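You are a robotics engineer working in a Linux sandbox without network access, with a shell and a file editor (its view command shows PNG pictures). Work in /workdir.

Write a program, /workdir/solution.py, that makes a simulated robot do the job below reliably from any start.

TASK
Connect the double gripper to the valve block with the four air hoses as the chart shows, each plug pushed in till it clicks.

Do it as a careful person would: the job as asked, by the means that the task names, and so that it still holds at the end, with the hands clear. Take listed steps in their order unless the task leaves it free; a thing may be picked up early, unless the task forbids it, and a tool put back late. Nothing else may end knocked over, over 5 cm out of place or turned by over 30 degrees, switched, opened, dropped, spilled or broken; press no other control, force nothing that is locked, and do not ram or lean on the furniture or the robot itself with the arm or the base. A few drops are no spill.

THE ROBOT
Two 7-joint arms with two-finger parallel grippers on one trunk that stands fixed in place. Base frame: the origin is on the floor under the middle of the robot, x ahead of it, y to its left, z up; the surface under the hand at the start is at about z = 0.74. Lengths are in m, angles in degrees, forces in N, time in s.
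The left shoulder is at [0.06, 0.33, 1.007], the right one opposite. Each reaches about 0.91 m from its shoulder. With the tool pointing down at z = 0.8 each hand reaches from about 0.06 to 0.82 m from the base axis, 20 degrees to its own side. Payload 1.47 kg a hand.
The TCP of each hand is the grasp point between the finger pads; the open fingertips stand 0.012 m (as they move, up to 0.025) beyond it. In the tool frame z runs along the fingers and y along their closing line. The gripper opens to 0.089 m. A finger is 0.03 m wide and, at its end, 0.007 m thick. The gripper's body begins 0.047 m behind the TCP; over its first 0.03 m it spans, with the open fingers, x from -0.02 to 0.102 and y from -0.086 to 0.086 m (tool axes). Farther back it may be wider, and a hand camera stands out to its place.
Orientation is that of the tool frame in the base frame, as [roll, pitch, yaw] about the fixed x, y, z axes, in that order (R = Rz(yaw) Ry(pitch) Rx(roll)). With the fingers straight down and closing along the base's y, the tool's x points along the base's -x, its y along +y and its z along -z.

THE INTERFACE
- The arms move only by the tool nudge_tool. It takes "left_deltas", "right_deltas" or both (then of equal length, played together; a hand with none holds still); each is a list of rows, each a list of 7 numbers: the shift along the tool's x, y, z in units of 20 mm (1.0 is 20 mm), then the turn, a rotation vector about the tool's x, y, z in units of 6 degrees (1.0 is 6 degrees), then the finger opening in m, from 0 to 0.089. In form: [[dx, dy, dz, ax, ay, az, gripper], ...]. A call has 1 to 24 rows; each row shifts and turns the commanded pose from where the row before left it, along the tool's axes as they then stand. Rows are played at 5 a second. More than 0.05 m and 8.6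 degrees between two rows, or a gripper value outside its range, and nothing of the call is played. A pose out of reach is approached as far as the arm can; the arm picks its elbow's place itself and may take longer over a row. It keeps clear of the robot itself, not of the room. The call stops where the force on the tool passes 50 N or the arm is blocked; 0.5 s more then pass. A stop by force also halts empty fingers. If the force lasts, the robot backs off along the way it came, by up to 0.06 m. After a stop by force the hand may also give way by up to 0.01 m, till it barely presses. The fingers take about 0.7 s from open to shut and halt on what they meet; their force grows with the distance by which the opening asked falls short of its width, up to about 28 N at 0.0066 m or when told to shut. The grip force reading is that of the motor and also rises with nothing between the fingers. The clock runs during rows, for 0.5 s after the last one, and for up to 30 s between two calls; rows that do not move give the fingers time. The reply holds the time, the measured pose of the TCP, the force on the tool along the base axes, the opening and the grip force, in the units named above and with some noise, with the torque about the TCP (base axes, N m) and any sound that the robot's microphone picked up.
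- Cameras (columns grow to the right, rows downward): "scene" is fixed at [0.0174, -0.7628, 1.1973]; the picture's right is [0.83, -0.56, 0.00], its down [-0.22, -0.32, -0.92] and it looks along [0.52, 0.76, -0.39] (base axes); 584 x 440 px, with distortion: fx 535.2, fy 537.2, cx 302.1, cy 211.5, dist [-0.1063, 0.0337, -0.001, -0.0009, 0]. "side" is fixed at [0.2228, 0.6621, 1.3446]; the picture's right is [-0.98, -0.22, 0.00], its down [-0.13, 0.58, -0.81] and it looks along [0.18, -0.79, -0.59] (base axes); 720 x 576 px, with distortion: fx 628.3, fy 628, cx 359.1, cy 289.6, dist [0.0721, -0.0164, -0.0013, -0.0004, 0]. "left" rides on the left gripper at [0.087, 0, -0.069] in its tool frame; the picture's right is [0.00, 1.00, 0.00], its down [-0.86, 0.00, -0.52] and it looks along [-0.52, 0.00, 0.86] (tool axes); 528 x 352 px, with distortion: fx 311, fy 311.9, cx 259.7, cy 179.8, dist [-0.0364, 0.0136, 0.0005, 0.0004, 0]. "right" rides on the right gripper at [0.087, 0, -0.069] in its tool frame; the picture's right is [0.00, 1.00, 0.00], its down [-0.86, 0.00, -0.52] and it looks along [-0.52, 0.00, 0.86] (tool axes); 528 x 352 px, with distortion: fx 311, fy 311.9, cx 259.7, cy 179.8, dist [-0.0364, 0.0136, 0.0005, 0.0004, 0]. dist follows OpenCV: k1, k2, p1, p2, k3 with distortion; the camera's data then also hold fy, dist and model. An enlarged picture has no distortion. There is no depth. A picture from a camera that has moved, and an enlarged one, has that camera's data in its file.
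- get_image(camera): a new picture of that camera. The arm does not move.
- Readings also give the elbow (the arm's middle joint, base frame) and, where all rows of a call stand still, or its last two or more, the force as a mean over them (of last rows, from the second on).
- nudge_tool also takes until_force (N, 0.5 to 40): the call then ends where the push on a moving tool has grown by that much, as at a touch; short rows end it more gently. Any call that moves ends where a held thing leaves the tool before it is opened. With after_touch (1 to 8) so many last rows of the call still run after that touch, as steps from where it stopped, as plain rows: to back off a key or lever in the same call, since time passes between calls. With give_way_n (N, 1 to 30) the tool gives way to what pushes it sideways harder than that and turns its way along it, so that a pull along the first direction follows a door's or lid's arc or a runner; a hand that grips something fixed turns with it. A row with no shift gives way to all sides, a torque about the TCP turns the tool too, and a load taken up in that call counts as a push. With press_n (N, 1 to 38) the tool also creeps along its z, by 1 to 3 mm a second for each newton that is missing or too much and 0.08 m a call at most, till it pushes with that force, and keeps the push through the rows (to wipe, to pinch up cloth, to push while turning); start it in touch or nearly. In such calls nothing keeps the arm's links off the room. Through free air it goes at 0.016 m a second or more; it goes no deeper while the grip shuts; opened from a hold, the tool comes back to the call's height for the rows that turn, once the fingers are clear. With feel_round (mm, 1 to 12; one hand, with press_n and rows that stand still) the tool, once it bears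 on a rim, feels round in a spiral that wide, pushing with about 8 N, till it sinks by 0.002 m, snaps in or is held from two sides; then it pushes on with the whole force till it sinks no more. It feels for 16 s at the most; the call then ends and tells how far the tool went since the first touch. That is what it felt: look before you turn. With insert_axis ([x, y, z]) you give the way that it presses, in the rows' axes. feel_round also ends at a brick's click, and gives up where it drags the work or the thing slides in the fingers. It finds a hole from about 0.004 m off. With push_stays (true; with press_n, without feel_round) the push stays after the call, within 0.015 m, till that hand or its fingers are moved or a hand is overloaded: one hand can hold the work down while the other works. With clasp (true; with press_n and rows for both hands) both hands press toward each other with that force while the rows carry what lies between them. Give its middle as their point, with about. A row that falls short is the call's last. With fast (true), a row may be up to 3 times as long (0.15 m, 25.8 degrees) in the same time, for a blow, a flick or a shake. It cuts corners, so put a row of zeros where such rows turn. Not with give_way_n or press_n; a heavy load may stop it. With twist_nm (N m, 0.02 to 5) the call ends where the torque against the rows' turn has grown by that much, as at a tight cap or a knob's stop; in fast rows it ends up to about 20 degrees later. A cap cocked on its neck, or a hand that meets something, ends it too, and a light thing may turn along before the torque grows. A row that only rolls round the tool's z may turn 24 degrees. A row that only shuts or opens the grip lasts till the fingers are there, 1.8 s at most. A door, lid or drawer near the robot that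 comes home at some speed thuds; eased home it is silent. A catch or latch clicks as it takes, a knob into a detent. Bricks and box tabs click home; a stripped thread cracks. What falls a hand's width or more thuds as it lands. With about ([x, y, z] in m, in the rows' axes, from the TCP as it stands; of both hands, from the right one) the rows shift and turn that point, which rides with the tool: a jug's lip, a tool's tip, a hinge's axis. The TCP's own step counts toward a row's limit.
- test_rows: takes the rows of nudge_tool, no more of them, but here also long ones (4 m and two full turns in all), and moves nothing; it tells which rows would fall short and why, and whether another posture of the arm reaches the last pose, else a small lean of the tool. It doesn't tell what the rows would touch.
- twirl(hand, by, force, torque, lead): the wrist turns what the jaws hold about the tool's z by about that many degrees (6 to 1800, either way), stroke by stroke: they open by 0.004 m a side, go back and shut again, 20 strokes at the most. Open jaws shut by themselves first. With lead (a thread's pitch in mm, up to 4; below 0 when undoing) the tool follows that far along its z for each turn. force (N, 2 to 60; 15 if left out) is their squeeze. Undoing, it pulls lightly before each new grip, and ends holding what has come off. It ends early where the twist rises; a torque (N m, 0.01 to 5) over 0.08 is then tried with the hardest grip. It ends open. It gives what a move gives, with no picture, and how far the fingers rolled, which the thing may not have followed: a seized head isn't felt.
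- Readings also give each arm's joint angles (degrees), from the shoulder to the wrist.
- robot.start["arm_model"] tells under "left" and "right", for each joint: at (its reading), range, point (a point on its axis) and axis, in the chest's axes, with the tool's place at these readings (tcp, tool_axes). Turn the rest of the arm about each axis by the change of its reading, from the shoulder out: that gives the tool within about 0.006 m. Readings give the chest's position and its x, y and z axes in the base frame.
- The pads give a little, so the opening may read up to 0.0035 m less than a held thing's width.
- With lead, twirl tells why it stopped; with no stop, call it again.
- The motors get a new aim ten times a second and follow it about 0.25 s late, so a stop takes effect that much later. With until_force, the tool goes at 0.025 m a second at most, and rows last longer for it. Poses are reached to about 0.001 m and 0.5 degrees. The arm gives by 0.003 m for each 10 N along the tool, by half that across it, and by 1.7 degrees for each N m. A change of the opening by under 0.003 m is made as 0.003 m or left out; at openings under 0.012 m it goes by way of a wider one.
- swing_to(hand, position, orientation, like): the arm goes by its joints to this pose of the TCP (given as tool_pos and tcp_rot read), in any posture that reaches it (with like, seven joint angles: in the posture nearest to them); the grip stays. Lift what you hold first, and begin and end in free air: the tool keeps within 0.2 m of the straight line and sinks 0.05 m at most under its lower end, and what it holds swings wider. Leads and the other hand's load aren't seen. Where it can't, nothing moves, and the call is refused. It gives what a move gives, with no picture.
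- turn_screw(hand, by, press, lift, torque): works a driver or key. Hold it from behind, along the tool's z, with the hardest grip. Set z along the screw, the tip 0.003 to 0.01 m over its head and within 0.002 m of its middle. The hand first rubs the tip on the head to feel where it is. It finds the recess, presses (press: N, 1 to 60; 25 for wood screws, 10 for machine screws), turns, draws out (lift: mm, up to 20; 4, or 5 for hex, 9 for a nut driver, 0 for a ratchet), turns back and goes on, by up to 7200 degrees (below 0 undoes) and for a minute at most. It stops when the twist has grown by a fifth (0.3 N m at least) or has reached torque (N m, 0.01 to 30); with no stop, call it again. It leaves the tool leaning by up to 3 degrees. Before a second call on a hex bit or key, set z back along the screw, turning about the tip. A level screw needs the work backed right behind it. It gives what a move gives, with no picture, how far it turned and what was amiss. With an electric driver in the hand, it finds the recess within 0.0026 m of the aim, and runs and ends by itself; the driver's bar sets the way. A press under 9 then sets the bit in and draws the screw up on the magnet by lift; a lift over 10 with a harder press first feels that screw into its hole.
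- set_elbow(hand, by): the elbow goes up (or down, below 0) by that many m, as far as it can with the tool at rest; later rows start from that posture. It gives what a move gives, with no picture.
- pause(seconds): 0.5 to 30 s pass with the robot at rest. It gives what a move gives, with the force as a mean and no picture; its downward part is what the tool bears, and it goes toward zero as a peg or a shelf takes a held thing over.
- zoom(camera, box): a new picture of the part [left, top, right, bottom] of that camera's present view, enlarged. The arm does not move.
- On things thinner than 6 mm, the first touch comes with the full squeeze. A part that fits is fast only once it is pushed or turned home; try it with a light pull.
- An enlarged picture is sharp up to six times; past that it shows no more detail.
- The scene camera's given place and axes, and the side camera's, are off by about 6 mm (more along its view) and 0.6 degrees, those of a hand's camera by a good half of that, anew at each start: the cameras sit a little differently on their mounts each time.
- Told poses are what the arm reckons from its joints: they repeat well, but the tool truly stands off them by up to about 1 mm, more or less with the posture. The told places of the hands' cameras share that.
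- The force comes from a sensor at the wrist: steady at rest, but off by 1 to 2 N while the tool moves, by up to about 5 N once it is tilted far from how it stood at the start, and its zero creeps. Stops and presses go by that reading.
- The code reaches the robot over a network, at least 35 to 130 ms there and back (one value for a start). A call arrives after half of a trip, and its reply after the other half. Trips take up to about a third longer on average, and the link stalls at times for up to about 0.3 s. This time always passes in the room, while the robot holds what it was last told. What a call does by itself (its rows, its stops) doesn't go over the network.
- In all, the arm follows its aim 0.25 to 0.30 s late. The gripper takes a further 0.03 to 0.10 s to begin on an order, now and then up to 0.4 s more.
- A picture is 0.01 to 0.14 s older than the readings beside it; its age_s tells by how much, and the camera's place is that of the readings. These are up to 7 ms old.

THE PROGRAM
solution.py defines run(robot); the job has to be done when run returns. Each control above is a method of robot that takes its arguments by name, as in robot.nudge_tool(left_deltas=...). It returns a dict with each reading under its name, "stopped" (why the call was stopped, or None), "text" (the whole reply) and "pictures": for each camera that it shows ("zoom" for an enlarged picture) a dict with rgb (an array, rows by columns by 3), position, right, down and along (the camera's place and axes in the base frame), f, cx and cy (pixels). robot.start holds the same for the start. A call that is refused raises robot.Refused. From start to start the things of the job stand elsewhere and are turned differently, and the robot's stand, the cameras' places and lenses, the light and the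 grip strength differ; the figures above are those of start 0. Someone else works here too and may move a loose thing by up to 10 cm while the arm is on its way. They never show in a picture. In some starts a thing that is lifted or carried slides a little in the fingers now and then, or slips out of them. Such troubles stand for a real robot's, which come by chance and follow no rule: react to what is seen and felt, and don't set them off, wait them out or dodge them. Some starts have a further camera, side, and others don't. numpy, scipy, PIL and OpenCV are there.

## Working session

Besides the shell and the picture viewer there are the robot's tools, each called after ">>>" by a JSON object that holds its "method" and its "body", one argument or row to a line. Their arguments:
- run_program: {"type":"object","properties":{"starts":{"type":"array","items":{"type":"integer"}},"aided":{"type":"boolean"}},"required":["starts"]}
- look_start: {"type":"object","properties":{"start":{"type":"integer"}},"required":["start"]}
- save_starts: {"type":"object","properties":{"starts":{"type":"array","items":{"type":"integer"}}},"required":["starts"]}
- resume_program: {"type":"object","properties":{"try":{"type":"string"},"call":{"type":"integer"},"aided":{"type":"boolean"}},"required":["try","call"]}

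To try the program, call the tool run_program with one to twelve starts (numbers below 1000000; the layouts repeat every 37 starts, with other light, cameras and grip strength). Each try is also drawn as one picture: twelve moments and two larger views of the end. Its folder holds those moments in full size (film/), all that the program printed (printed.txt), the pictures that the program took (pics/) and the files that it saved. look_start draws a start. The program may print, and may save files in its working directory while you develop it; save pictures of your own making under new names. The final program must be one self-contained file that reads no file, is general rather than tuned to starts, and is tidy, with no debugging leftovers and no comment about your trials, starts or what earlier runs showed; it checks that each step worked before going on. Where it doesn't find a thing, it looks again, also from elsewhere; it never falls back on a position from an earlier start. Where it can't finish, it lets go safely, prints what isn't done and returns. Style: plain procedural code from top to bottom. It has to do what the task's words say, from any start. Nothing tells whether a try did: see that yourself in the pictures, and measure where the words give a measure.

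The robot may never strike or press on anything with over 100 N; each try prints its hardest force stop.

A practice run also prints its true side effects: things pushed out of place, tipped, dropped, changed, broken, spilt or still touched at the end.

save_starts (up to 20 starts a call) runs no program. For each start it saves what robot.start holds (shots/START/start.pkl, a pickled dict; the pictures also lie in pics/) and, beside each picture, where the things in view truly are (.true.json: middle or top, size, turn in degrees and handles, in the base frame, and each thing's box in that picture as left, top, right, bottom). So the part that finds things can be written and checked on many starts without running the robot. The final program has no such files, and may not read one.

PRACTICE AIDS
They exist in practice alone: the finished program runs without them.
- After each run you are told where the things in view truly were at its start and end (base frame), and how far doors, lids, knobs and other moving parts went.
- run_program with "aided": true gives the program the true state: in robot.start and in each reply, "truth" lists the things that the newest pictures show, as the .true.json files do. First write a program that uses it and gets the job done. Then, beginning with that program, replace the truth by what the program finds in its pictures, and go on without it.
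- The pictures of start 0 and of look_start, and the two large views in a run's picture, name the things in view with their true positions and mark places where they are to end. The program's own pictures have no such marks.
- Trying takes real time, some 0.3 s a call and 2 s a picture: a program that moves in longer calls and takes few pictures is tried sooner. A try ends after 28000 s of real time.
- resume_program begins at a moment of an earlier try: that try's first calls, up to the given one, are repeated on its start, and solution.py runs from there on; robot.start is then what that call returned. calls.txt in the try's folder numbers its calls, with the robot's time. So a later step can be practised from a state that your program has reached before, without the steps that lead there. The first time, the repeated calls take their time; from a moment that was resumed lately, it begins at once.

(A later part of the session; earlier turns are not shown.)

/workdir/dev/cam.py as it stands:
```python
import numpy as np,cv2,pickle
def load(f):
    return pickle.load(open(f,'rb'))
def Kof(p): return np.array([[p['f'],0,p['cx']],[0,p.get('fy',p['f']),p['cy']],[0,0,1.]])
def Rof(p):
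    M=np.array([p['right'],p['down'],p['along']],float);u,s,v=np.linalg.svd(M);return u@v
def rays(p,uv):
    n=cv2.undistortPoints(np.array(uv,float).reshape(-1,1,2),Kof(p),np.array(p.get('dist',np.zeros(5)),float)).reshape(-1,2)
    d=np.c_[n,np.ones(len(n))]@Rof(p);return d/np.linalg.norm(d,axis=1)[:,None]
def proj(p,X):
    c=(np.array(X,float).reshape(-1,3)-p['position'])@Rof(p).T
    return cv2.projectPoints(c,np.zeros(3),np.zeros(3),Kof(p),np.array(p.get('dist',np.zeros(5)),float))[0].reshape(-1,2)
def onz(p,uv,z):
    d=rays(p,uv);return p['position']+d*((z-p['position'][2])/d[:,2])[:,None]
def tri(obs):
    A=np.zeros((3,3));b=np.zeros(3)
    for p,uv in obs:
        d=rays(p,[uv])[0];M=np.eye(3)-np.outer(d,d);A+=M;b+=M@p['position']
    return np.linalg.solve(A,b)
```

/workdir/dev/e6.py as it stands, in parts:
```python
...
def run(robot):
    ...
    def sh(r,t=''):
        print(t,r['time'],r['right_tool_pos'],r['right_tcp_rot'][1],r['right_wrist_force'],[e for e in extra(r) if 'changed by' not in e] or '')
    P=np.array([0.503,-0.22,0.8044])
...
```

View /workdir/tmp/a.png

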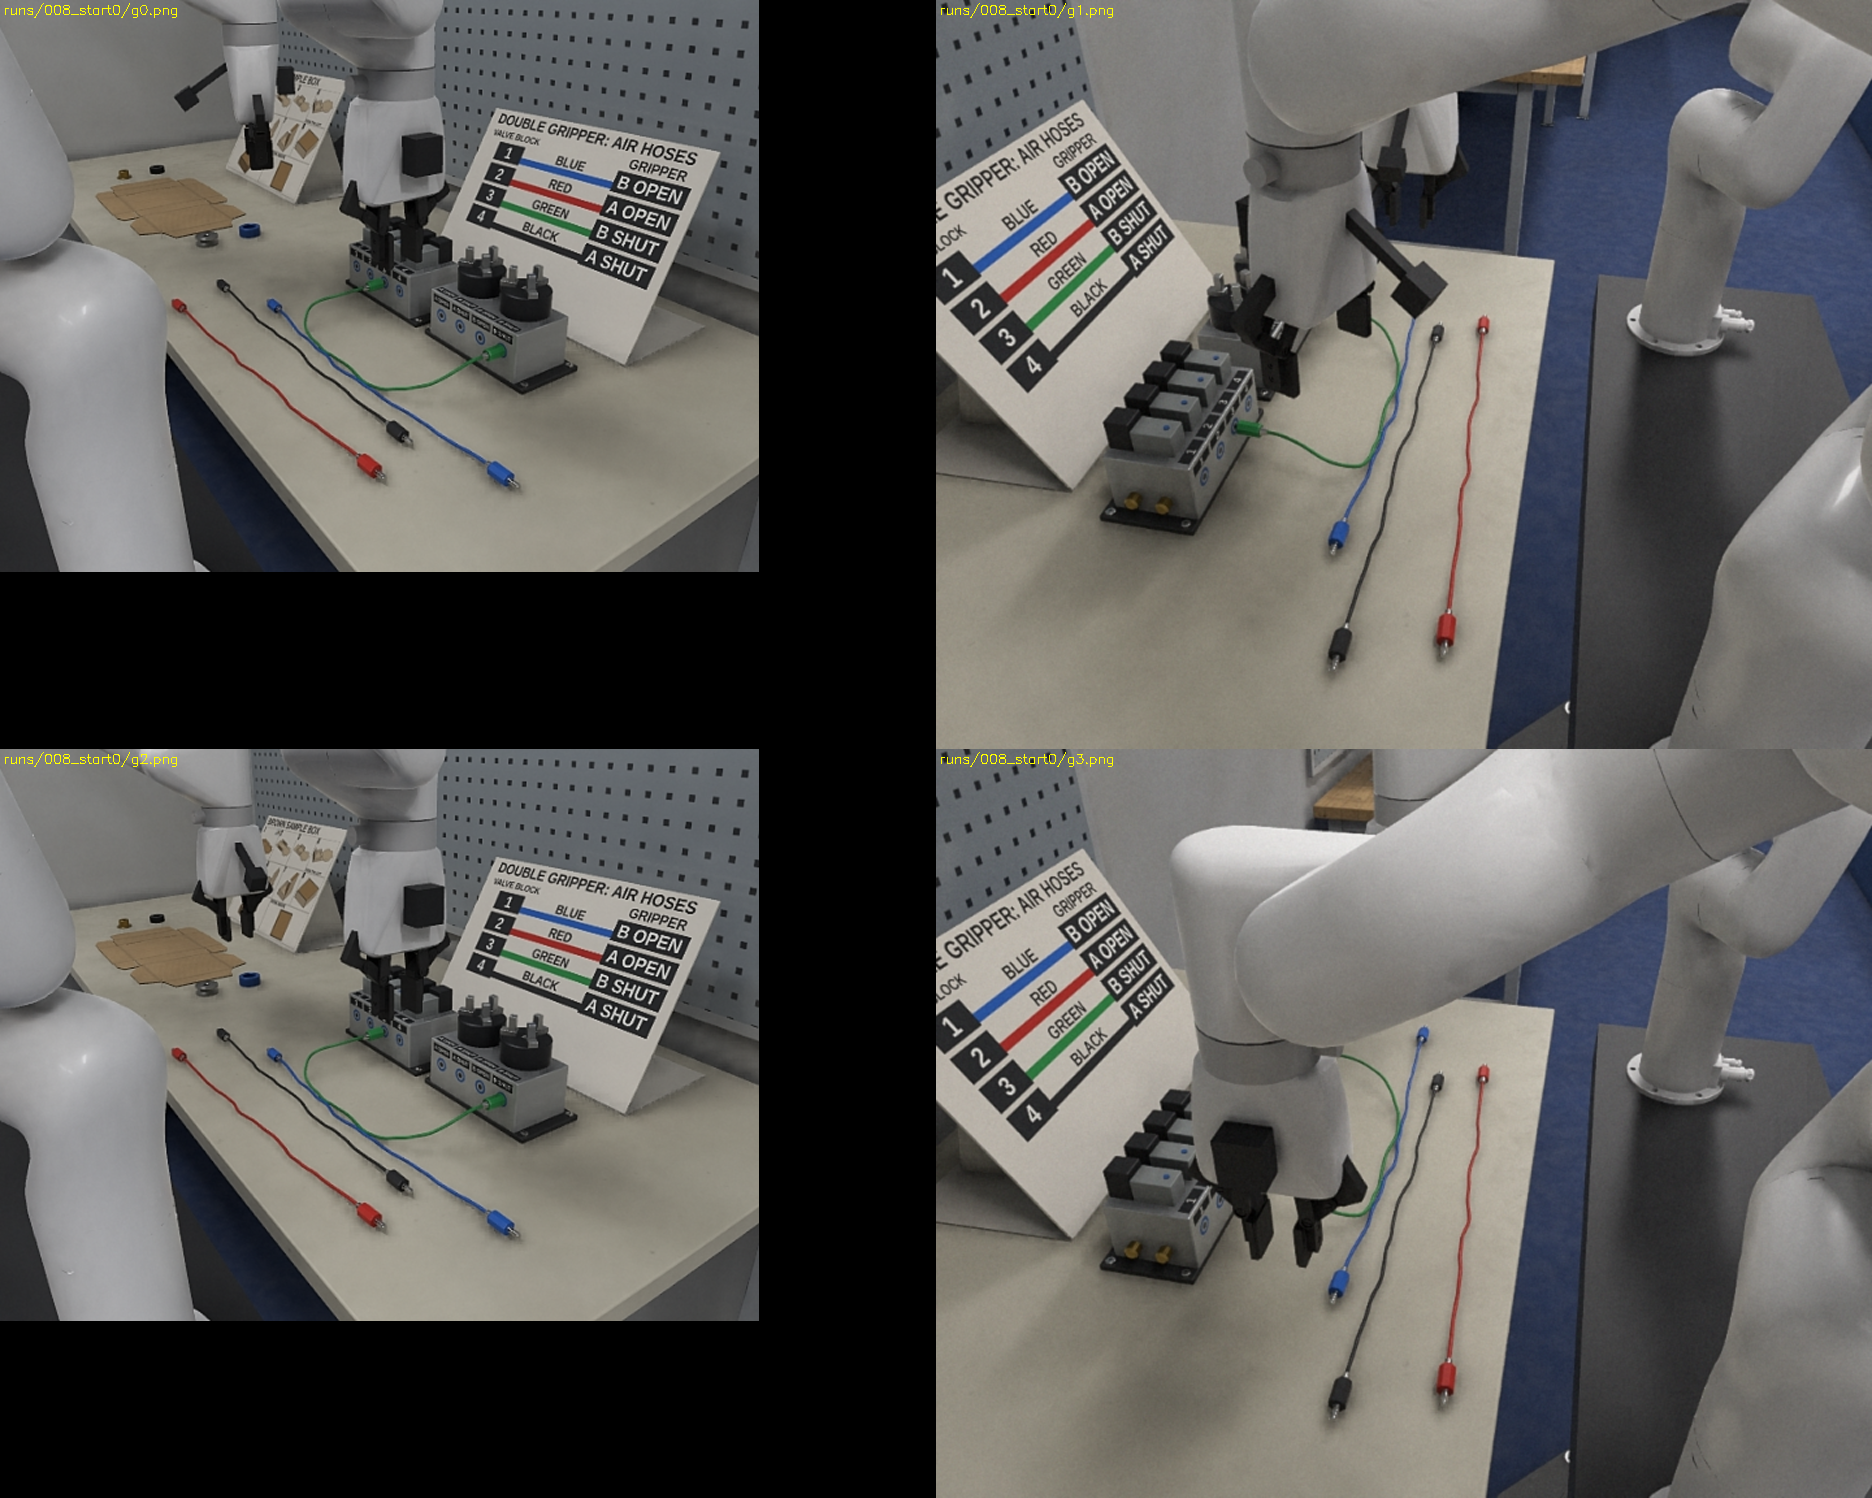

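```bash
cd /workdir; python3 - <<'E'
import sys;sys.path.insert(0,'dev')
from cam import *
np.set_printoptions(precision=4,suppress=True)
d='runs/008_start0/'
p,r=load(d+'g0.pkl')
def rect(p,o,u,v,ur,vr,s=0.0005):
    a,b=np.meshgrid(np.arange(ur[0],ur[1],s),np.arange(vr[0],vr[1],s))
    uv=proj(p,np.array(o)+a.reshape(-1,1)*np.array(u)+b.reshape(-1,1)*np.array(v)).reshape(*a.shape,2).astype(np.float32)
    im=cv2.remap(p['rgb'][...,::-1].copy(),uv[...,0],uv[...,1],cv2.INTER_CUBIC)
    for k in np.arange(np.ceil(ur[0]/0.02)*0.02,ur[1],0.02):
        x=int(round((k-ur[0])/s));im[::4,x]=(0,255,255);cv2.putText(im,'%d'%round(k*1000),(x,12),0,0.35,(0,0,255))
    for k in np.arange(np.ceil(vr[0]/0.02)*0.02,vr[1],0.02):
        y=int(round((k-vr[0])/s));im[y,::4]=(0,255,255);cv2.putText(im,'%d'%round(k*1000),(0,y),0,0.35,(0,0,255))
    return im
A=rect(p,r['right_tool_pos'],[1,0,0],[0,0,-1],(-0.1,0.1),(-0.2,0.04))
p2,r2=load(d+'g1.pkl')
c,s=np.cos(np.radians(-20)),np.sin(np.radians(-20))
B=rect(p2,r2['left_tool_pos'],[-c,-s,0],[0,0,-1],(-0.08,0.14),(-0.2,0.04))
p3,r3=load(d+'g3.pkl')
C=rect(p3,[0,0.12,0.74],[-1,0,0],[0,0,-1],(-0.68,-0.48),(-0.2,0.04))
D=rect(p,[0,-0.2,0.74],[1,0,0],[0,0,-1],(0.5,0.7),(-0.2,0.04))
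cv2.imwrite('tmp/a.png',np.hstack([A,B,C,D]))
E
```

```text
(no output)
```

View /workdir/tmp/a.png

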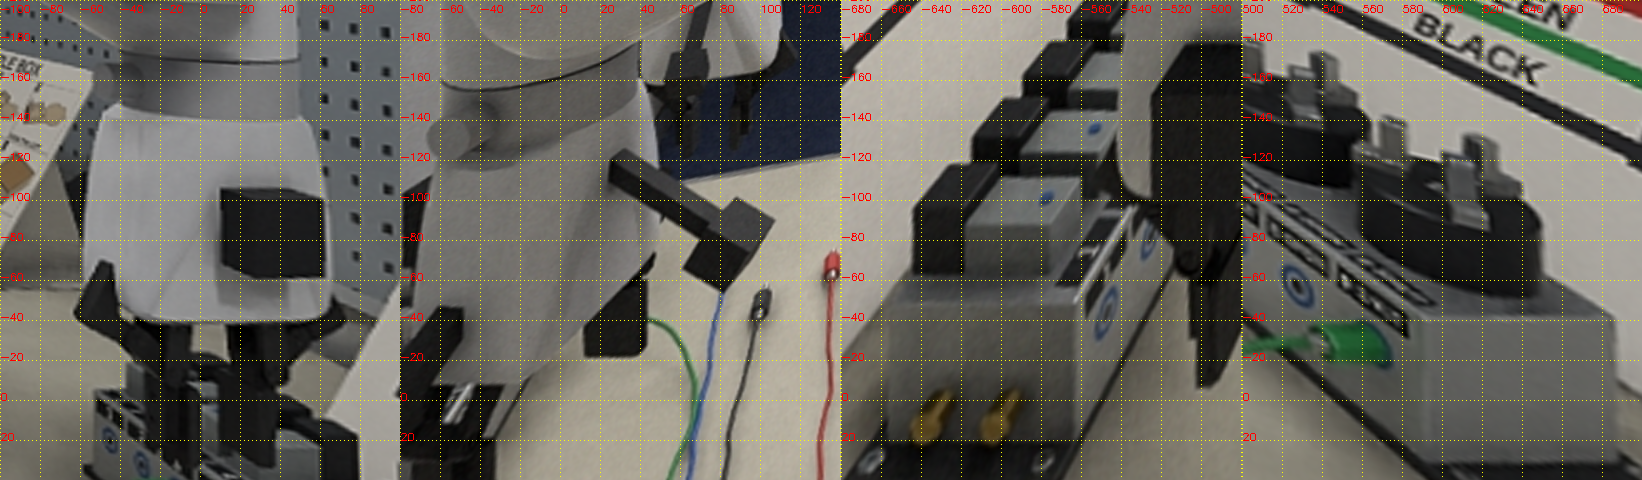

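```bash
cd /workdir; cat > dev/p1_head.py <<'E'
"""Connect the double gripper to the valve block with four air hoses, as the chart shows."""
import itertools

import cv2
import numpy as np
from scipy.optimize import least_squares
from scipy.spatial.transform import Rotation

HANDS = ("left", "right")
SIDE = {"left": 1.0, "right": -1.0}
COLOURS = ("blue", "red", "green", "black")
UP = np.array([0.0, 0.0, 1.0])

# The parts, in metres. Along a plug, 0 is its middle and the stem points to the positive side.
TABLE_Z = 0.74
PORT_HEIGHT = 0.045
PORT_PITCH = 0.04
RING_RADIUS = 0.0073
PLUG_RADIUS = 0.008
PLUG_TIP = 0.023
PLUG_FRONT = 0.009
PLUG_BACK = -0.015
STEM_RADIUS = 0.003
HOSE_RADIUS = 0.002
E
cat > dev/p2_cam.py <<'E'


# ---------------------------------------------------------------- geometry and cameras

def turn(axis, degrees):
    return Rotation.from_euler(axis, degrees, degrees=True).as_matrix()


def heading(yaw):
    return np.array([np.cos(np.radians(yaw)), np.sin(np.radians(yaw)), 0.0])


def wrap(degrees):
    return (degrees + 180.0) % 360.0 - 180.0


def unit(vectors):
    return vectors / np.maximum(np.linalg.norm(vectors, axis=-1, keepdims=True), 1e-12)


def downward(yaw=0.0, tilt=0.0, lean=0.0):
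    """Tool axes with the fingers down and the camera looking toward yaw."""
    return turn("z", yaw) @ turn("x", lean) @ turn("y", -tilt) @ np.diag([-1.0, 1.0, -1.0])


def camera_of(picture):
    u, _, vt = np.linalg.svd(np.array([picture["right"], picture["down"], picture["along"]], float))
    return {"rgb": np.asarray(picture["rgb"], np.float32), "told": (np.array(picture["position"], float), u @ vt),
            "pos": np.array(picture["position"], float), "axes": u @ vt,
            "f": np.array([picture["f"], picture.get("fy", picture["f"])], float),
            "c": np.array([picture["cx"], picture["cy"]], float),
            "dist": np.array(picture.get("dist", np.zeros(5)), float)}


def mounted(cam, mount):
    """The camera moved from its told place by a shift and a turn in its own axes."""
    pos, axes = cam["told"]
    return dict(cam, pos=pos + mount[:3] @ axes, axes=Rotation.from_rotvec(mount[3:]).as_matrix() @ axes)


def project(cam, points):
    local = (np.asarray(points) - cam["pos"]) @ cam["axes"].T
    depth = np.maximum(local[..., 2], 1e-3)
    x, y = np.clip(local[..., 0] / depth, -2, 2), np.clip(local[..., 1] / depth, -2, 2)
    k1, k2, p1, p2, k3 = cam["dist"]
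    r2 = x * x + y * y
    radial = 1 + r2 * (k1 + r2 * (k2 + r2 * k3))
    u = x * radial + 2 * p1 * x * y + p2 * (r2 + 2 * x * x)
    v = y * radial + 2 * p2 * x * y + p1 * (r2 + 2 * y * y)
    return np.stack([u, v], -1) * cam["f"] + cam["c"]


def onto_plane(cam, pixels, point, normal=UP):
    matrix = np.array([[cam["f"][0], 0, cam["c"][0]], [0, cam["f"][1], cam["c"][1]], [0, 0, 1]])
    flat = cv2.undistortPoints(np.array(pixels, float).reshape(-1, 1, 2), matrix, cam["dist"]).reshape(-1, 2)
    rays = np.c_[flat, np.ones(len(flat))] @ cam["axes"]
    return cam["pos"] + rays * ((point - cam["pos"]) @ normal / (rays @ normal))[:, None]


def sample(image, pixels):
    """Bilinear values of an image at any array of pixels; 0 outside it."""
    flat = np.asarray(pixels, np.float32).reshape(-1, 2)
    padded = np.zeros((-(-len(flat) // 1024) * 1024, 2), np.float32)
    padded[:len(flat)] = flat
    values = cv2.remap(np.asarray(image, np.float32), padded.reshape(-1, 1024, 2), None, cv2.INTER_LINEAR)
    return values.reshape(len(padded), -1)[:len(flat)].reshape(pixels.shape[:-1] + image.shape[2:])


def grid(first, second):
    """All pairs of two lists of values, as an array of rows (second) by columns (first) by 2."""
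    return np.stack(np.meshgrid(first, second), -1)
E
cat > dev/p3_ports.py <<'E'


# ---------------------------------------------------------------- ports

def blueness(cam):
    rgb = cam["rgb"]
    return (rgb[..., 2] - rgb[..., 0]) / (rgb[..., 2] + rgb[..., 0] + 20.0)


def port_places(block):
    """A block is [x, y, z, yaw] of the middle of its row of ports; the ports run from left to right."""
    return block[:3] + np.outer([1.5, 0.5, -0.5, -1.5], heading(block[3] + 90) * PORT_PITCH)


def find_port_rows(cam):
    """Rows of four blue rings on an upright face, the clearest first."""
    blue = blueness(cam)
    step = 0.002
    floor = grid(np.arange(0.3, 0.9, step), np.arange(-0.55, 0.55, step))
    centres = np.dstack([floor, np.full(floor.shape[:2], TABLE_Z + PORT_HEIGHT)])
    spokes = [np.array([0, np.cos(a), np.sin(a)]) for a in np.radians(np.arange(0, 360, 45))]
    ring = np.array([sample(blue, project(cam, centres + RING_RADIUS * s)) for s in spokes])
    around = np.array([sample(blue, project(cam, centres + 1.8 * RING_RADIUS * s)) for s in spokes])
    bore = sample(blue, project(cam, centres))
    likeness = np.sort(ring, 0)[:4].mean(0) - 0.5 * (np.sort(around, 0)[3:].mean(0) + bore)
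    likeness = cv2.dilate(likeness.astype(np.float32), np.ones((3, 3)))
    cells = grid(np.arange(floor.shape[1]), np.arange(floor.shape[0]))
    best, yaws = np.full(likeness.shape, -1.0), np.zeros(likeness.shape)
    for yaw in np.arange(-36, 37, 2.0):
        shifts = port_places(np.array([0, 0, 0, yaw]))[:, :2] / step
        four = np.array([sample(likeness, cells + shift) for shift in shifts])
        score = 0.5 * (four.mean(0) + four.min(0))
        yaws[score > best] = yaw
        best = np.maximum(best, score)
    best = cv2.GaussianBlur(best, (0, 0), 1.0)
    rows = []
    for _ in range(2):
        cell = np.unravel_index(np.argmax(best), best.shape)
        rows.append((best[cell], np.r_[centres[cell], yaws[cell]]))
        best[np.linalg.norm(centres - centres[cell], axis=-1) < 0.17] = -1
    return rows
E
cat > dev/t1.py <<'E'
import pickle,json,glob
exec(''.join(open('/workdir/dev/'+f).read() for f in ('p1_head.py','p2_cam.py','p3_ports.py')))
np.set_printoptions(precision=3,suppress=True,linewidth=170)
for s in range(37):
    st=pickle.load(open(f'shots/{s}/start.pkl','rb'))
    o=[]
    for h in HANDS:
        o+=find_port_rows(camera_of(st['pictures'][h]))
    print(s,' | '.join('%.2f %.3f %.3f %3.0f'%(a,*b[[0,1,3]]) for a,b in o))
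for n in ('green_pright','green_pzright'):
    p,r=pickle.load(open('runs/005_start0/'+n+'.pkl','rb'));print({k:v for k,v in p.items() if k!='rgb'},p['rgb'].shape)
E
time python3 dev/t1.py
```

```text
0 0.05 0.546 0.054   0 | 0.03 0.548 -0.174   0 | 0.08 0.540 -0.158   0 | 0.07 0.538 0.062   0
1 0.09 0.594 0.008   0 | 0.01 0.562 -0.208 -28 | 0.09 0.586 -0.206   0 | 0.07 0.584 0.016   0
2 0.10 0.542 0.116   0 | 0.07 0.540 -0.106   0 | 0.08 0.542 -0.114   0 | 0.07 0.540 0.110   0
3 0.06 0.538 0.006   0 | 0.04 0.538 -0.218   0 | 0.11 0.540 -0.210   0 | 0.03 0.540 0.010   0
4 0.04 0.488 0.114   0 | 0.01 0.488 -0.104   0 | 0.05 0.486 -0.112   0 | 0.04 0.486 0.108   0
5 0.10 0.636 0.108   0 | 0.08 0.638 -0.114   0 | 0.19 0.640 -0.108   0 | 0.14 0.640 0.116   0
6 0.03 0.496 0.158   0 | 0.01 0.496 -0.062   0 | 0.00 0.844 0.168  10 | 0.00 0.494 -0.064   0
7 0.07 0.644 0.108   0 | 0.02 0.644 -0.194   0 | 0.09 0.634 -0.116   0 | 0.06 0.634 0.100   0
8 0.05 0.542 0.010   0 | 0.01 0.542 -0.206   0 | 0.07 0.542 -0.208   0 | 0.07 0.540 0.012   0
9 0.08 0.596 0.008   0 | 0.05 0.596 -0.214   0 | 0.13 0.590 -0.212   0 | 0.09 0.586 0.010   0
10 0.14 0.594 0.010   0 | 0.12 0.594 -0.214   0 | 0.12 0.584 -0.208   0 | 0.09 0.582 0.008   0
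11 0.11 0.636 -0.034   0 | 0.07 0.638 -0.254   0 | 0.07 0.636 -0.262   0 | 0.01 0.634 -0.082   2
12 0.09 0.590 0.106   0 | 0.07 0.590 -0.114   0 | 0.06 0.590 -0.108   0 | 0.04 0.590 0.112   0
13 0.12 0.642 0.002   0 | 0.03 0.642 -0.224   0 | 0.16 0.640 -0.214   0 | 0.04 0.638 0.006   0
14 0.11 0.536 0.008   0 | 0.09 0.536 -0.208   0 | 0.11 0.540 -0.210   0 | 0.02 0.540 0.012   0
15 0.06 0.492 0.108   0 | 0.01 0.872 0.046  -6 | 0.08 0.488 -0.114   0 | 0.02 0.488 0.106   0
16 0.06 0.542 0.056   0 | 0.02 0.544 -0.166   0 | 0.04 0.544 -0.162   0 | 0.04 0.542 0.062   0
17 0.07 0.586 0.112   0 | 0.05 0.586 -0.106   0 | 0.10 0.588 -0.110   0 | 0.04 0.588 0.108   0
18 0.12 0.590 0.160   0 | 0.05 0.590 -0.064   0 | 0.08 0.586 -0.060   0 | 0.06 0.584 0.158   0
19 0.10 0.640 0.112   0 | 0.02 0.640 -0.104   2 | 0.16 0.640 -0.110   0 | 0.11 0.638 0.108   0
20 0.04 0.492 0.014   0 | 0.03 0.492 -0.208   0 | 0.08 0.484 -0.206   0 | 0.05 0.484 0.014   0
21 0.13 0.636 0.160   0 | 0.04 0.638 -0.064   0 | 0.11 0.636 -0.064   0 | 0.02 0.636 0.150   2
22 0.08 0.492 0.054   0 | 0.01 0.802 -0.002  -2 | 0.07 0.488 -0.158   0 | 0.02 0.488 0.060   0
23 0.05 0.496 0.058   0 | 0.02 0.496 -0.158   0 | 0.05 0.490 -0.158   0 | 0.03 0.488 0.060   0
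24 0.08 0.490 0.158   0 | 0.01 0.420 0.434  32 | 0.09 0.490 -0.058   0 | 0.07 0.490 0.160   0
25 0.11 0.538 0.010   0 | 0.07 0.536 -0.208   0 | 0.09 0.536 -0.204   0 | 0.06 0.534 0.012   0
26 0.08 0.540 0.012   0 | 0.01 0.540 -0.206   0 | 0.08 0.540 -0.216   0 | 0.02 0.540 -0.036   0
27 0.04 0.484 0.160   0 | 0.01 0.484 -0.062   0 | 0.08 0.482 -0.062   0 | 0.06 0.482 0.158   0
28 0.11 0.588 0.010   0 | 0.08 0.588 -0.210   0 | 0.15 0.590 -0.212   0 | 0.09 0.588 0.002   0
29 0.05 0.590 -0.034   0 | 0.04 0.590 -0.250   0 | 0.16 0.592 -0.262   0 | 0.14 0.592 -0.042   0
30 0.06 0.490 0.108   0 | 0.04 0.488 -0.112   0 | 0.06 0.486 -0.110   0 | 0.02 0.486 0.110   0
31 0.06 0.540 0.058   0 | 0.04 0.542 -0.166   0 | 0.08 0.540 -0.158   0 | 0.05 0.540 0.060   0
32 0.07 0.538 0.062   0 | 0.00 0.522 0.402   8 | 0.06 0.544 -0.158   0 | 0.05 0.544 0.060   0
33 0.03 0.492 0.116   0 | 0.03 0.494 -0.106   0 | 0.09 0.488 -0.108   0 | 0.02 0.486 0.110   0
34 0.10 0.588 0.108   0 | 0.03 0.588 -0.072   2 | 0.06 0.582 -0.112   0 | 0.05 0.582 0.108   0
35 0.05 0.490 0.062   0 | 0.01 0.488 -0.156   0 | 0.08 0.492 -0.162   0 | 0.05 0.490 0.052   0
36 0.15 0.638 0.008   0 | 0.05 0.640 -0.214   0 | 0.09 0.640 -0.208   0 | 0.08 0.638 0.014   0
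{'position': array([ 0.406, -0.219,  0.873]), 'right': array([-0.001,  1.   , -0.002]), 'down': array([0.856, 0.002, 0.517]), 'along': array([ 0.517, -0.001, -0.856]), 'f': 311.0, 'cx': 259.7, 'cy': 179.8, 'fy': 311.9, 'dist': array([-0.036,  0.014,  0.001,  0.   ,  0.   ]), 'model': 'radial', 'age_s': 0.018} (352, 528, 3)
{'position': array([ 0.406, -0.219,  0.873]), 'right': array([-0.001,  1.   , -0.002]), 'down': array([0.856, 0.002, 0.517]), 'along': array([ 0.517, -0.001, -0.856]), 'f': 716.8, 'cx': 263.3, 'cy': -46.5, 'age_s': 0.018} (354, 528, 3)
real	0m34.509s
user	0m31.712s
sys	0m7.758s
```

```bash
cd /workdir; cat > dev/lay.py <<'E'
import json,glob,numpy as np
BX=[.54,.59,.54,.54,.49,.64,.49,.64,.54,.59,.59,.64,.59,.64,.54,.49,.54,.59,.59,.64,.49,.64,.49,.49,.49,.54,.54,.49,.59,.59,.49,.54,.54,.49,.59,.49,.64]
BY=[.06,.01,.11,.01,.11,.11,.16,.11,.01,.01,.01,-.04,.11,.01,.01,.11,.06,.11,.16,.11,.01,.16,.06,.06,.16,.01,.01,.16,.01,-.04,.11,.06,.06,.11,.11,.06,.01]
def things(s):
    T={}
    for f in sorted(glob.glob(f'/workdir/shots/{s%37}/pics/*.true.json')):
        for t in json.load(open(f))['things']: T[(t['name'],tuple(t['centre']))]=t
    return list(T.values())
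def plugs(s):
    return {c:sorted([np.array(t['centre']) for t in things(s) if t['name']==c+' hose plug'],key=lambda p:-p[1]) for c in ('blue','red','green','black')}
if __name__=='__main__':
  for s in range(37):
    P=plugs(s);o=[]
    for c,ps in P.items():
        for i,p in enumerate(ps):
            d=BX[s]-p[0];out=max(p[1]-(BY[s]+0.083),(BY[s]-0.22-0.083)-p[1])
            if d<0.085: o.append('%s%s d=%d out=%d'%(c,'LR'[i],d*1000,out*1000))
            for c2,qs in P.items():
                if c2==c:continue
                a,b=qs;u=(b-a)/np.linalg.norm(b-a);t=np.clip((p-a)@u,-0.023,0.525);e=np.linalg.norm(p-a-t*u)
                if e<0.026:o.append('[%s%s~%s %d%s]'%(c,'LR'[i],c2,e*1000,' plug' if t<0.04 or t>0.46 else ''))
    print(s,o, 'z',sorted({p[2] for ps in P.values() for p in ps}))
E
python3 dev/lay.py | sed 's/np.float64//g'
```

```text
0 ['greenL d=40 out=56', 'greenR d=31 out=59'] z [(0.748)]
1 ['blueR d=34 out=-80', 'greenL d=11 out=81', 'blackL d=67 out=54'] z [(0.748)]
2 ['blueL d=58 out=-42', '[greenR~blue 19]'] z [(0.748)]
3 ['greenL d=2 out=128', '[greenR~black 20]', 'blackR d=63 out=49'] z [(0.748)]
4 ['[blueL~green 0]', '[greenR~blue 25]'] z [(0.748)]
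5 ['[blueL~black 9]', 'blueR d=31 out=124', 'greenL d=73 out=146', 'greenR d=17 out=-37', '[blackL~red 20]'] z [(0.748)]
6 ['blueR d=82 out=130', 'greenL d=70 out=88', 'greenR d=76 out=27', '[greenR~blue 14]'] z [(0.748)]
7 ['[blueR~red 14]', '[redL~black 23]', 'greenL d=74 out=-14', 'greenR d=48 out=130'] z [(0.748)]
8 ['[blueL~red 16]', 'greenL d=47 out=168', 'greenR d=32 out=-52', '[greenR~black 12]', 'blackR d=33 out=10'] z [(0.748)]
9 ['blueL d=41 out=-41', 'blueR d=84 out=133', '[redL~black 9]', 'greenR d=29 out=13'] z [(0.748)]
10 ['blueL d=37 out=-22', 'greenR d=55 out=-38', '[greenR~blue 25]'] z [(0.748)]
11 ['blueL d=48 out=96', '[blueL~green 25]', 'blueR d=31 out=18', 'greenL d=18 out=148', 'greenR d=62 out=-56'] z [(0.748)]
12 ['blueL d=57 out=-55', '[blueL~green 17]', '[blueL~black 12]', 'blueR d=58 out=172', 'greenL d=65 out=146', '[greenR~black 19]', 'blackL d=30 out=10'] z [(0.748)]
13 ['blueL d=46 out=-23', 'greenL d=-21 out=162', 'greenR d=63 out=-52'] z [(0.748)]
14 ['blueR d=63 out=-31', 'greenL d=50 out=16', 'greenR d=32 out=99', '[blackL~red 15]'] z [(0.748)]
15 ['blueL d=34 out=42', 'greenR d=33 out=47'] z [(0.748)]
16 ['blueL d=35 out=-23', '[blueL~green 7]', 'blueR d=84 out=131', 'greenL d=15 out=114', 'blackL d=80 out=165', 'blackR d=31 out=-60'] z [(0.748)]
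17 ['blueL d=36 out=13', 'blueR d=20 out=101', 'greenR d=61 out=-22', '[blackL~green 20]', 'blackR d=64 out=97'] z [(0.748)]
18 ['[blueR~black 23]', 'greenR d=44 out=-52'] z [(0.748)]
19 ['blueL d=45 out=157', 'greenL d=44 out=2', '[greenL~blue 24]'] z [(0.748)]
20 ['blueR d=47 out=-56', '[blueR~green 18]', 'redL d=77 out=134', 'greenL d=61 out=39', 'greenR d=68 out=75'] z [(0.748)]
21 ['blueR d=48 out=-62', '[greenL~blue 17]'] z [(0.748)]
22 ['blueL d=75 out=138', 'greenL d=11 out=107', '[blackL~blue 16]', 'blackR d=46 out=105'] z [(0.748)]
23 ['blueL d=46 out=175', '[blueR~green 25]', 'greenL d=78 out=108', '[greenL~blue 19]', '[blackR~red 22]'] z [(0.748)]
24 ['blueL d=24 out=150', 'greenL d=40 out=-28', '[greenL~blue 25]', 'greenR d=71 out=134', 'blackR d=28 out=9'] z [(0.748)]
25 ['blueL d=57 out=17', 'blueR d=-6 out=92', 'greenL d=-25 out=175'] z [(0.748)]
26 ['blueL d=18 out=178', 'greenR d=49 out=-9'] z [(0.748)]
27 ['greenL d=47 out=109', 'greenR d=30 out=4', 'blackR d=45 out=-59', '[blackR~green 12]'] z [(0.748)]
28 ['blueL d=49 out=-40', 'greenL d=-12 out=160', 'greenR d=70 out=-49', '[greenR~blue 16]', '[greenR~black 5]', 'blackR d=59 out=9'] z [(0.748)]
29 ['blueR d=46 out=-23', '[blueR~green 16]', 'greenL d=39 out=52', 'greenR d=68 out=63'] z [(0.748)]
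30 ['greenR d=-5 out=110', 'blackL d=44 out=159', 'blackR d=56 out=-44'] z [(0.748)]
31 ['greenL d=69 out=127'] z [(0.748)]
32 ['greenR d=59 out=-72', '[blackR~red 16]'] z [(0.748)]
33 ['blueR d=36 out=-34', 'greenL d=-10 out=66', 'blackL d=59 out=65'] z [(0.748)]
34 ['blueL d=40 out=106', 'blueR d=36 out=9', 'greenL d=59 out=28', '[greenL~blue 19]'] z [(0.748)]
35 ['[blueR~red 23]', 'greenL d=79 out=148', 'greenR d=54 out=-34'] z [(0.748)]
36 ['[blueL~green 9]', 'blueR d=48 out=139', '[greenR~black 19 plug]', '[blackR~green 15 plug]'] z [(0.748)]
```

```bash
cd /workdir; cat > dev/p4_move.py <<'E'


# ---------------------------------------------------------------- moving and looking
# A pose is [x, y, z, yaw, tilt, lean]: the TCP and the angles of downward().

def axes_of(pose):
    return downward(*pose[3:])


def tool_pose(world, hand):
    reading = world["reading"]
    axes = Rotation.from_euler("xyz", reading[hand + "_tcp_rot"], degrees=True).as_matrix()
    yaw, lean, pitch = Rotation.from_matrix(axes @ downward()).as_euler("ZXY", degrees=True)
    middle = SIDE[hand] * 110.0
    return np.r_[reading[hand + "_tool_pos"], middle + wrap(yaw - middle), -pitch, lean]


def note(world, reading):
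    world["reading"] = reading
    world["heard"] += [line[6:].strip() for line in reading["text"].splitlines() if line.startswith("heard:")]
    return reading


def rows_between(poses, jaw):
    rows = []
    for before, after in zip(poses, poses[1:]):
        axes = axes_of(before)
        twist = Rotation.from_matrix(axes.T @ axes_of(after)).as_rotvec(degrees=True)
        rows.append([*map(float, axes.T @ (after[:3] - before[:3]) / 0.02), *map(float, twist / 6), float(jaw)])
    return rows


def move(robot, world, paths, step=0.04, rest=1, **options):
    """Lead each hand through its list of poses, all in step. True if nothing stopped the call."""
    tracks = {hand: [tool_pose(world, hand)] for hand in paths}
    for leg in range(max(len(path) for path in paths.values())):
        spans = {hand: np.asarray(path[min(leg, len(path) - 1)]) - tracks[hand][-1] for hand, path in paths.items()}
        count = max(1, *(int(np.ceil(max(np.linalg.norm(span[:3]) / step, np.abs(span[3:]).sum() / 8.0)))
                         for span in spans.values()))
        for hand, span in spans.items():
            tracks[hand] += [tracks[hand][-1] + span * (k + 1) / count for k in range(count)]
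    rows = {hand + "_deltas": rows_between(track + track[-1:] * rest, world["jaw"][hand])
            for hand, track in tracks.items()}
    for first in range(0, len(next(iter(rows.values()))), 24):
        part = {name: values[first:first + 24] for name, values in rows.items()}
        if note(world, robot.nudge_tool(**part, **options))["stopped"]:
            return False
    return True


def set_jaw(robot, world, hand, opening):
    world["jaw"][hand] = opening
    note(world, robot.nudge_tool(**{hand + "_deltas": [[0.0] * 6 + [opening]] * 3}))
    return world["reading"][hand + "_opening"]


def aimed(target, distance, yaw, tilt):
    """The pose from which the hand's camera has the target in the middle of its picture."""
    return np.r_[target - downward(yaw, tilt) @ (CAMERA_PLACE + distance * CAMERA_ALONG), yaw, tilt, 0.0]


def look(robot, world, hand, target=None, reach=0.0):
    """A picture from a hand's camera; with a target, enlarged to show about that reach round it."""
    if target is None:
        return mounted(camera_of(robot.get_image(camera=hand)["pictures"][hand]), world["mount"][hand])
    pose, lens = tool_pose(world, hand), world["lens"][hand]
    axes = axes_of(pose)
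    cam = mounted(dict(lens, told=(pose[:3] + axes @ lens["told"][0], lens["told"][1] @ axes.T)), world["mount"][hand])
    size = np.array(lens["rgb"].shape[1::-1], float)
    half = size / 2 * min(1.0, 2 * reach * cam["f"][1] / np.linalg.norm(target - cam["pos"]) / size[1])
    middle = np.clip(project(cam, target), half, size - half)
    box = [int(round(value)) for value in (*(middle - half), *(middle + half))]
    return mounted(camera_of(robot.zoom(camera=hand, box=box)["pictures"]["zoom"]), world["mount"][hand])


def new_world(start):
    world = {"reading": start, "heard": [], "jaw": {hand: JAW_WIDE for hand in HANDS},
             "mount": {hand: np.zeros(6) for hand in HANDS}, "lens": {}}
    for hand in HANDS:
        cam, pose = camera_of(start["pictures"][hand]), tool_pose(world, hand)
        world["lens"][hand] = dict(cam, told=((cam["pos"] - pose[:3]) @ axes_of(pose), cam["axes"] @ axes_of(pose)))
    return world


def swing_home(robot, world, hand, pose):
    """Go to a pose high over the table with the elbow up and the wrist unwound."""
    angles = Rotation.from_matrix(axes_of(pose)).as_euler("xyz", degrees=True)
    note(world, robot.swing_to(hand=hand, position=[*map(float, pose[:3])], orientation=[*map(float, angles)],
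                               like=HOME_JOINTS))
E
cat >> dev/p1_head.py <<'E'

# The robot, in tool axes.
CAMERA_PLACE = np.array([0.087, 0.0, -0.069])
CAMERA_ALONG = np.array([-0.518, 0.0, 0.855])
FINGER_REACH = 0.025
JAW_WIDE = 0.089
HOME_JOINTS = [-100.0, 30.0, 120.0, 125.0, -25.0, 75.0, -140.0]
E
cat >> dev/p3_ports.py <<'E'


def ring_centre(cam, place, yaw):
    """The pixel of the port ring that lies near this place, or None if it is not seen whole."""
    blue, across = blueness(cam), heading(yaw + 90)
    step = 0.0004
    flat = grid(np.arange(-0.03, 0.0301, step), np.arange(-0.03, 0.0301, step))
    radius = np.linalg.norm(flat, axis=-1)
    face = sample(blue, project(cam, place + flat[..., :1] * across + flat[..., 1:] * UP))
    pattern = (np.abs(radius - RING_RADIUS) < 0.0017)[45:-45, 45:-45].astype(np.float32)
    _, likeness, _, corner = cv2.minMaxLoc(cv2.matchTemplate(face, pattern, cv2.TM_CCOEFF_NORMED))
    if likeness < 0.6:
        return None
    centre = flat[corner[1] + 30, corner[0] + 30]
    angles = np.radians(np.arange(0, 360, 10))
    spokes, radii = np.c_[np.cos(angles), np.sin(angles)], np.arange(0.004, 0.0112, 0.0001)
    for _ in range(3):
        spots = centre + radii[:, None, None] * spokes
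        weight = sample(blue, project(cam, place + spots[..., :1] * across + spots[..., 1:] * UP))
        height = weight.max(0) - np.median(weight[-1])
        if height.min() < 0.5 * np.median(height):
            return None
        weight = np.clip(weight - weight.max(0) + 0.6 * height, 0, None)
        centre = centre + 2 * (radii @ weight / weight.sum(0)) @ spokes / len(spokes)
    return project(cam, place + centre[0] * across + centre[1] * UP)


def fit_block(views, mount, block):
    """The camera's mount and the block's place that best explain the rings seen in all views."""
    for _ in range(2):
        seen = [(cam, port, ring_centre(mounted(cam, mount), place, block[3]))
                for cam in views for port, place in enumerate(port_places(block))]
        seen = [item for item in seen if item[2] is not None]

        def errors(x):
            places = port_places(x[6:])
            misses = [project(mounted(cam, x[:6]), places[port]) - pixel for cam, port, pixel in seen]
            return np.r_[np.ravel(misses) / 0.4, x[:6] / [0.004, 0.004, 0.01, 0.008, 0.008, 0.008],
                         (x[8] - TABLE_Z - PORT_HEIGHT) / 0.0005]

        fit = least_squares(errors, np.r_[mount, block], x_scale=[0.001] * 9 + [0.1], loss="soft_l1", f_scale=2.0)
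        mount, block = fit.x[:6], fit.x[6:]
    return mount, block, int(np.sum(np.abs(fit.fun[:-7]).reshape(-1, 2).max(1) < 3))
E
cat > dev/dbg.py <<'E'


import pickle
def dump(name,cam,world,**more):
    r=world['reading']
    pickle.dump(dict(cam=dict(cam,rgb=cam['rgb'].astype(np.uint8)),reading={k:v for k,v in r.items() if k not in('pictures','arm_model')},
        mount=dict(world['mount']),blocks=world.get('blocks'),**more),open(name+'.pkl','wb'))
def show(world,h,t=''):
    r=world['reading'];print(t,r['time'],h,np.round(tool_pose(world,h),4).tolist(),'F',r[h+'_wrist_force'],'o',r[h+'_opening'],r[h+'_grip_force'],np.round(r[h+'_joint angles']).astype(int).tolist(),world['heard'],(r['stopped'] or '')[:70])
E
cat > dev/e7.py <<'E'
def run(robot):
    np.set_printoptions(precision=4,suppress=True,linewidth=170)
    world=new_world(robot.start)
    T=robot.start['truth']
    for h in HANDS:
        swing_home(robot,world,h,np.r_[0.40,SIDE[h]*0.17-0.03,1.05,0,8,0]);show(world,h,'home')
    rows=[]
    for h in HANDS:
        cam=look(robot,world,h);dump('survey_'+h,cam,world);rows+=find_port_rows(cam)
    print(rows)
    rows.sort(key=lambda r:-r[0])
    a=rows[0][1];b=[r[1] for r in rows if np.linalg.norm(r[1][:2]-a[:2])>0.17][0]
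    blocks=dict(zip(HANDS,sorted([a,b],key=lambda b:-b[1])));world['blocks']=blocks
    park={h:np.r_[0.33,SIDE[h]*0.42,1.08,0,0,0] for h in HANDS}
    for h,o in (HANDS,HANDS[::-1]):
        views=[];B=blocks[h]
        for k,(dist,yaw,tilt) in enumerate(((0.3,0,15),(0.21,0,38),(0.22,SIDE[h]*45,8),(0.19,0,0))):
            move(robot,world,{h:[aimed(B[:3],dist,B[3]+yaw,tilt)],o:[park[o]]});show(world,h,'cal')
            views.append(look(robot,world,h));dump(f'cal_{h}{k}',views[-1],world)
            world['mount'][h],B,n=fit_block(views,world['mount'][h],B)
            print(n,world['mount'][h]*1000,B)
            if k==1: dump(f'label_{h}',look(robot,world,h,B[:3]+[0,0,0.01],0.06),world)
        blocks[h]=B
        move(robot,world,{h:[aimed(B[:3],0.33,B[3],0)]})
    mid=(blocks['left']+blocks['right'])/2
    move(robot,world,{'right':[aimed(mid[:3]+[0.25,-0.03,0.15],0.42,0,25)]});show(world,'right','chart')
    dump('chart',look(robot,world,'right'),world)
    over={h:np.r_[mid[0]-0.19,mid[1]+SIDE[h]*0.19,1.10,0,-10,0] for h in HANDS}
    move(robot,world,{h:[over[h]] for h in HANDS})
    for h in HANDS:
        show(world,h,'over');dump('over_'+h,look(robot,world,h),world,truth=T)
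    for col in COLOURS:
        ps=sorted([t for t in T if t['name']==col+' hose plug'],key=lambda t:-t['centre'][1])
        a,b=[np.array(t['centre']) for t in ps];d=(a-b)/np.linalg.norm(a-b)
        G={'left':(a,np.degrees(np.arctan2(d[1],d[0]))),'right':(b,np.degrees(np.arctan2(-d[1],-d[0])))}
        world['jaw']={h:0.026 for h in HANDS}
        move(robot,world,{h:[np.r_[p[:2]-0.02*heading(y)[:2],0.91,y,0,0]] for h,(p,y) in G.items()})
        for h,(p,y) in G.items():
            cam=look(robot,world,h,p,0.06);show(world,h,'hover')
            dump(f'hover_{col}_{h}',cam,world,truth=robot.pause(seconds=0.5)['truth'],col=col,guess=(p,y))
        if col not in('red','black'):continue
        if any(mid[0]-p[0]<0.085 for p,y in G.values()):continue
        at=lambda z:{h:[np.r_[p[:2]-0.011*heading(y)[:2],z,y,0,0]] for h,(p,y) in G.items()}
        move(robot,world,at(0.80))
        for h,(p,y) in G.items():
            cam=look(robot,world,h,p,0.04)
            dump(f'near_{col}_{h}',cam,world,truth=robot.pause(seconds=0.5)['truth'],col=col,guess=(p,y))
        move(robot,world,at(0.767),step=0.01)
        for h in HANDS:set_jaw(robot,world,h,0.0);show(world,h,'grip')
        move(robot,world,at(0.82))
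        for h in HANDS:
            P=tool_pose(world,h);cam=look(robot,world,h,P[:3]+axes_of(P)@[-0.013,0,0.018],0.027)
            dump(f'held_{col}_{h}',cam,world,truth=robot.pause(seconds=0.5)['truth'],col=col);show(world,h,'held')
        move(robot,world,at(0.768),step=0.02)
        for h in HANDS:set_jaw(robot,world,h,0.026)
        move(robot,world,at(0.91))
E
cat dev/p1_head.py dev/p2_cam.py dev/p3_ports.py dev/p4_move.py dev/dbg.py dev/e7.py > solution.py
```

```text
(no output)
```

>>> {"method": "run_program", "body": {
  "starts": [11],
  "aided": true
}}

```text
start 11: the program ran to its end; ended at 93 s after 83 calls; force stops 0; side effects: none; picture: runs/009_start11/film.png
truly, at the start (base frame, m): blue air hose middle [0.606, -0.111, 0.743]; blue hose plug middle [0.592, 0.139, 0.748], turned -179.0 degrees; blue hose plug middle [0.609, -0.362, 0.748], turned -178.0 degrees; red air hose middle [0.538, -0.021, 0.743]; red hose plug middle [0.547, 0.23, 0.748], turned 178.0 degrees; red hose plug middle [0.529, -0.272, 0.748], turned 178.0 degrees; green air hose middle [0.593, -0.048, 0.744]; green hose plug middle [0.622, 0.191, 0.748], turned -169.0 degrees; green hose plug middle [0.578, -0.287, 0.748], turned -159.0 degrees; black air hose middle [0.468, -0.231, 0.743]; black hose plug middle [0.44, 0.019, 0.748], turned -174.0 degrees; black hose plug middle [0.496, -0.48, 0.748], turned -174.0 degrees
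truly, at the end (base frame, m): blue air hose middle [0.606, -0.111, 0.743]; blue hose plug middle [0.592, 0.139, 0.748], turned -179.0 degrees; blue hose plug middle [0.609, -0.362, 0.748], turned -178.0 degrees; red air hose middle [0.538, -0.022, 0.743]; red hose plug middle [0.547, 0.229, 0.748], turned 178.0 degrees; red hose plug middle [0.529, -0.273, 0.748], turned 178.0 degrees; green air hose middle [0.593, -0.048, 0.744]; green hose plug middle [0.622, 0.191, 0.748], turned -169.0 degrees; green hose plug middle [0.578, -0.287, 0.748], turned -159.0 degrees; black air hose middle [0.468, -0.231, 0.743]; black hose plug middle [0.438, 0.018, 0.748], turned -174.0 degrees; black hose plug middle [0.497, -0.481, 0.748], turned -173.0 degrees; steel pulley middle [0.52, 0.385, 0.749], turned -90.0 degrees; hose chart middle [0.864, -0.042, 0.873], turned -93.0 degrees; blue spacer middle [0.61, 0.385, 0.749], turned -90.0 degrees
truly, parts that move: brown sample box lid flap turns from 90 (shut) to 0 (open) degrees: 0 at the start, 0 to 0 on the way, 0 at the end

chart 36.5 right [0.6498, -0.1804, 1.1432, 0.2416, 24.6, 0.0909] F [0.2, -0.9, -0.1] o 0.0888 0.0 [-47, 35, 91, 84, -52, 77, -138] [] 
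over 39.6 left [0.4522, 0.0411, 1.0992, -0.0172, -9.9, 0.0985] F [-0.3, 0.3, -0.2] o 0.0888 0.0 [-106, -14, 132, 82, 15, 98, -153] [] 
over 39.6 right [0.4498, -0.3394, 1.099, 0.0826, -10.0, 0.0985] F [-0.1, -0.1, 0.3] o 0.0888 0.2 [-84, 44, 116, 100, -34, 108, -147] [] 
hover 43.1 left [0.592, 0.1197, 0.9095, 92.0, -0.0, 0.0] F [0.0, 0.1, 0.1] o 0.0256 0.1 [-113, -36, 122, 96, 32, 67, -87] [] 
hover 43.1 right [0.6098, -0.3424, 0.9104, -87.9, 0.1, 0.0] F [-0.2, -0.2, 0.2] o 0.0256 0.0 [-56, 37, 68, 101, -37, 68, -69] [] 
hover 47.0 left [0.5454, 0.2098, 0.9103, 88.1003, -0.1, -0.2] F [-0.1, -0.1, 0.1] o 0.0256 0.1 [-103, -22, 111, 115, 24, 59, -95] [] 
hover 47.0 right [0.5292, -0.2515, 0.9097, -92.2003, -0.2, 0.1] F [-0.1, -0.2, 0.4] o 0.0256 0.0 [-66, 26, 83, 120, -30, 60, -56] [] 
grip 56.3 left [0.5465, 0.219, 0.7677, 87.601, -0.2, -0.3] F [-0.1, 0.0, 0.1] o 0.0152 27.5 [-118, -37, 129, 120, 43, 44, -109] [] 
grip 57.7 right [0.5297, -0.2605, 0.7667, -91.7998, 0.1, 0.1] F [-0.1, -0.3, 0.2] o 0.0152 27.8 [-49, 38, 58, 124, -48, 45, -46] [] 
held 58.9 left [0.5469, 0.2182, 0.8196, 88.301, 0.3, 0.2] F [-0.1, -0.2, -0.3] o 0.0152 27.9 [-113, -31, 123, 119, 35, 49, -103] [] 
held 58.9 right [0.5296, -0.2609, 0.8201, -92.3, 0.1, 0.0] F [-0.2, 0.1, -0.2] o 0.0152 27.7 [-55, 32, 67, 124, -40, 50, -51] [] 
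hover 68.6 left [0.6207, 0.1711, 0.91, 84.9, -0.1, 0.0] F [-0.2, -0.2, 0.0] o 0.026 0.0 [-121, -37, 124, 93, 33, 68, -100] [] 
hover 68.6 right [0.58, -0.2675, 0.91, -95.6, 0.2, 0.0] F [-0.1, -0.3, 0.2] o 0.026 0.1 [-53, 31, 70, 108, -33, 64, -55] [] 
hover 73.1 left [0.4417, -0.0002, 0.9096, 96.1997, 0.1, -0.2] F [-0.4, -0.1, 0.0] o 0.026 0.1 [-78, -23, 112, 114, 25, 60, -61] [] 
hover 73.1 right [0.4944, -0.4604, 0.9091, -83.3998, -0.1, -0.1] F [0.3, 0.1, 0.2] o 0.026 0.0 [-101, 30, 92, 124, -34, 62, -88] [] 
grip 82.1 left [0.4411, 0.0081, 0.7672, 96.5995, -0.3, 0.1] F [-0.1, 0.0, 0.2] o 0.0152 27.7 [-91, -36, 130, 120, 42, 44, -72] [] 
grip 83.5 right [0.4954, -0.4695, 0.7673, -84.0007, -0.1, 0.4] F [0.0, 0.0, 0.6] o 0.0152 28.0 [-80, 38, 63, 128, -52, 45, -78] [] 
held 84.8 left [0.4417, 0.0082, 0.82, 96.6002, 0.1, 0.1] F [-0.3, -0.3, -0.5] o 0.0152 27.7 [-86, -31, 122, 119, 35, 49, -68] [] 
held 84.8 right [0.4945, -0.468, 0.8201, -83.5, -0.0, -0.1] F [-0.1, 0.1, 0.0] o 0.0152 27.8 [-87, 33, 73, 128, -43, 50, -84] []
```

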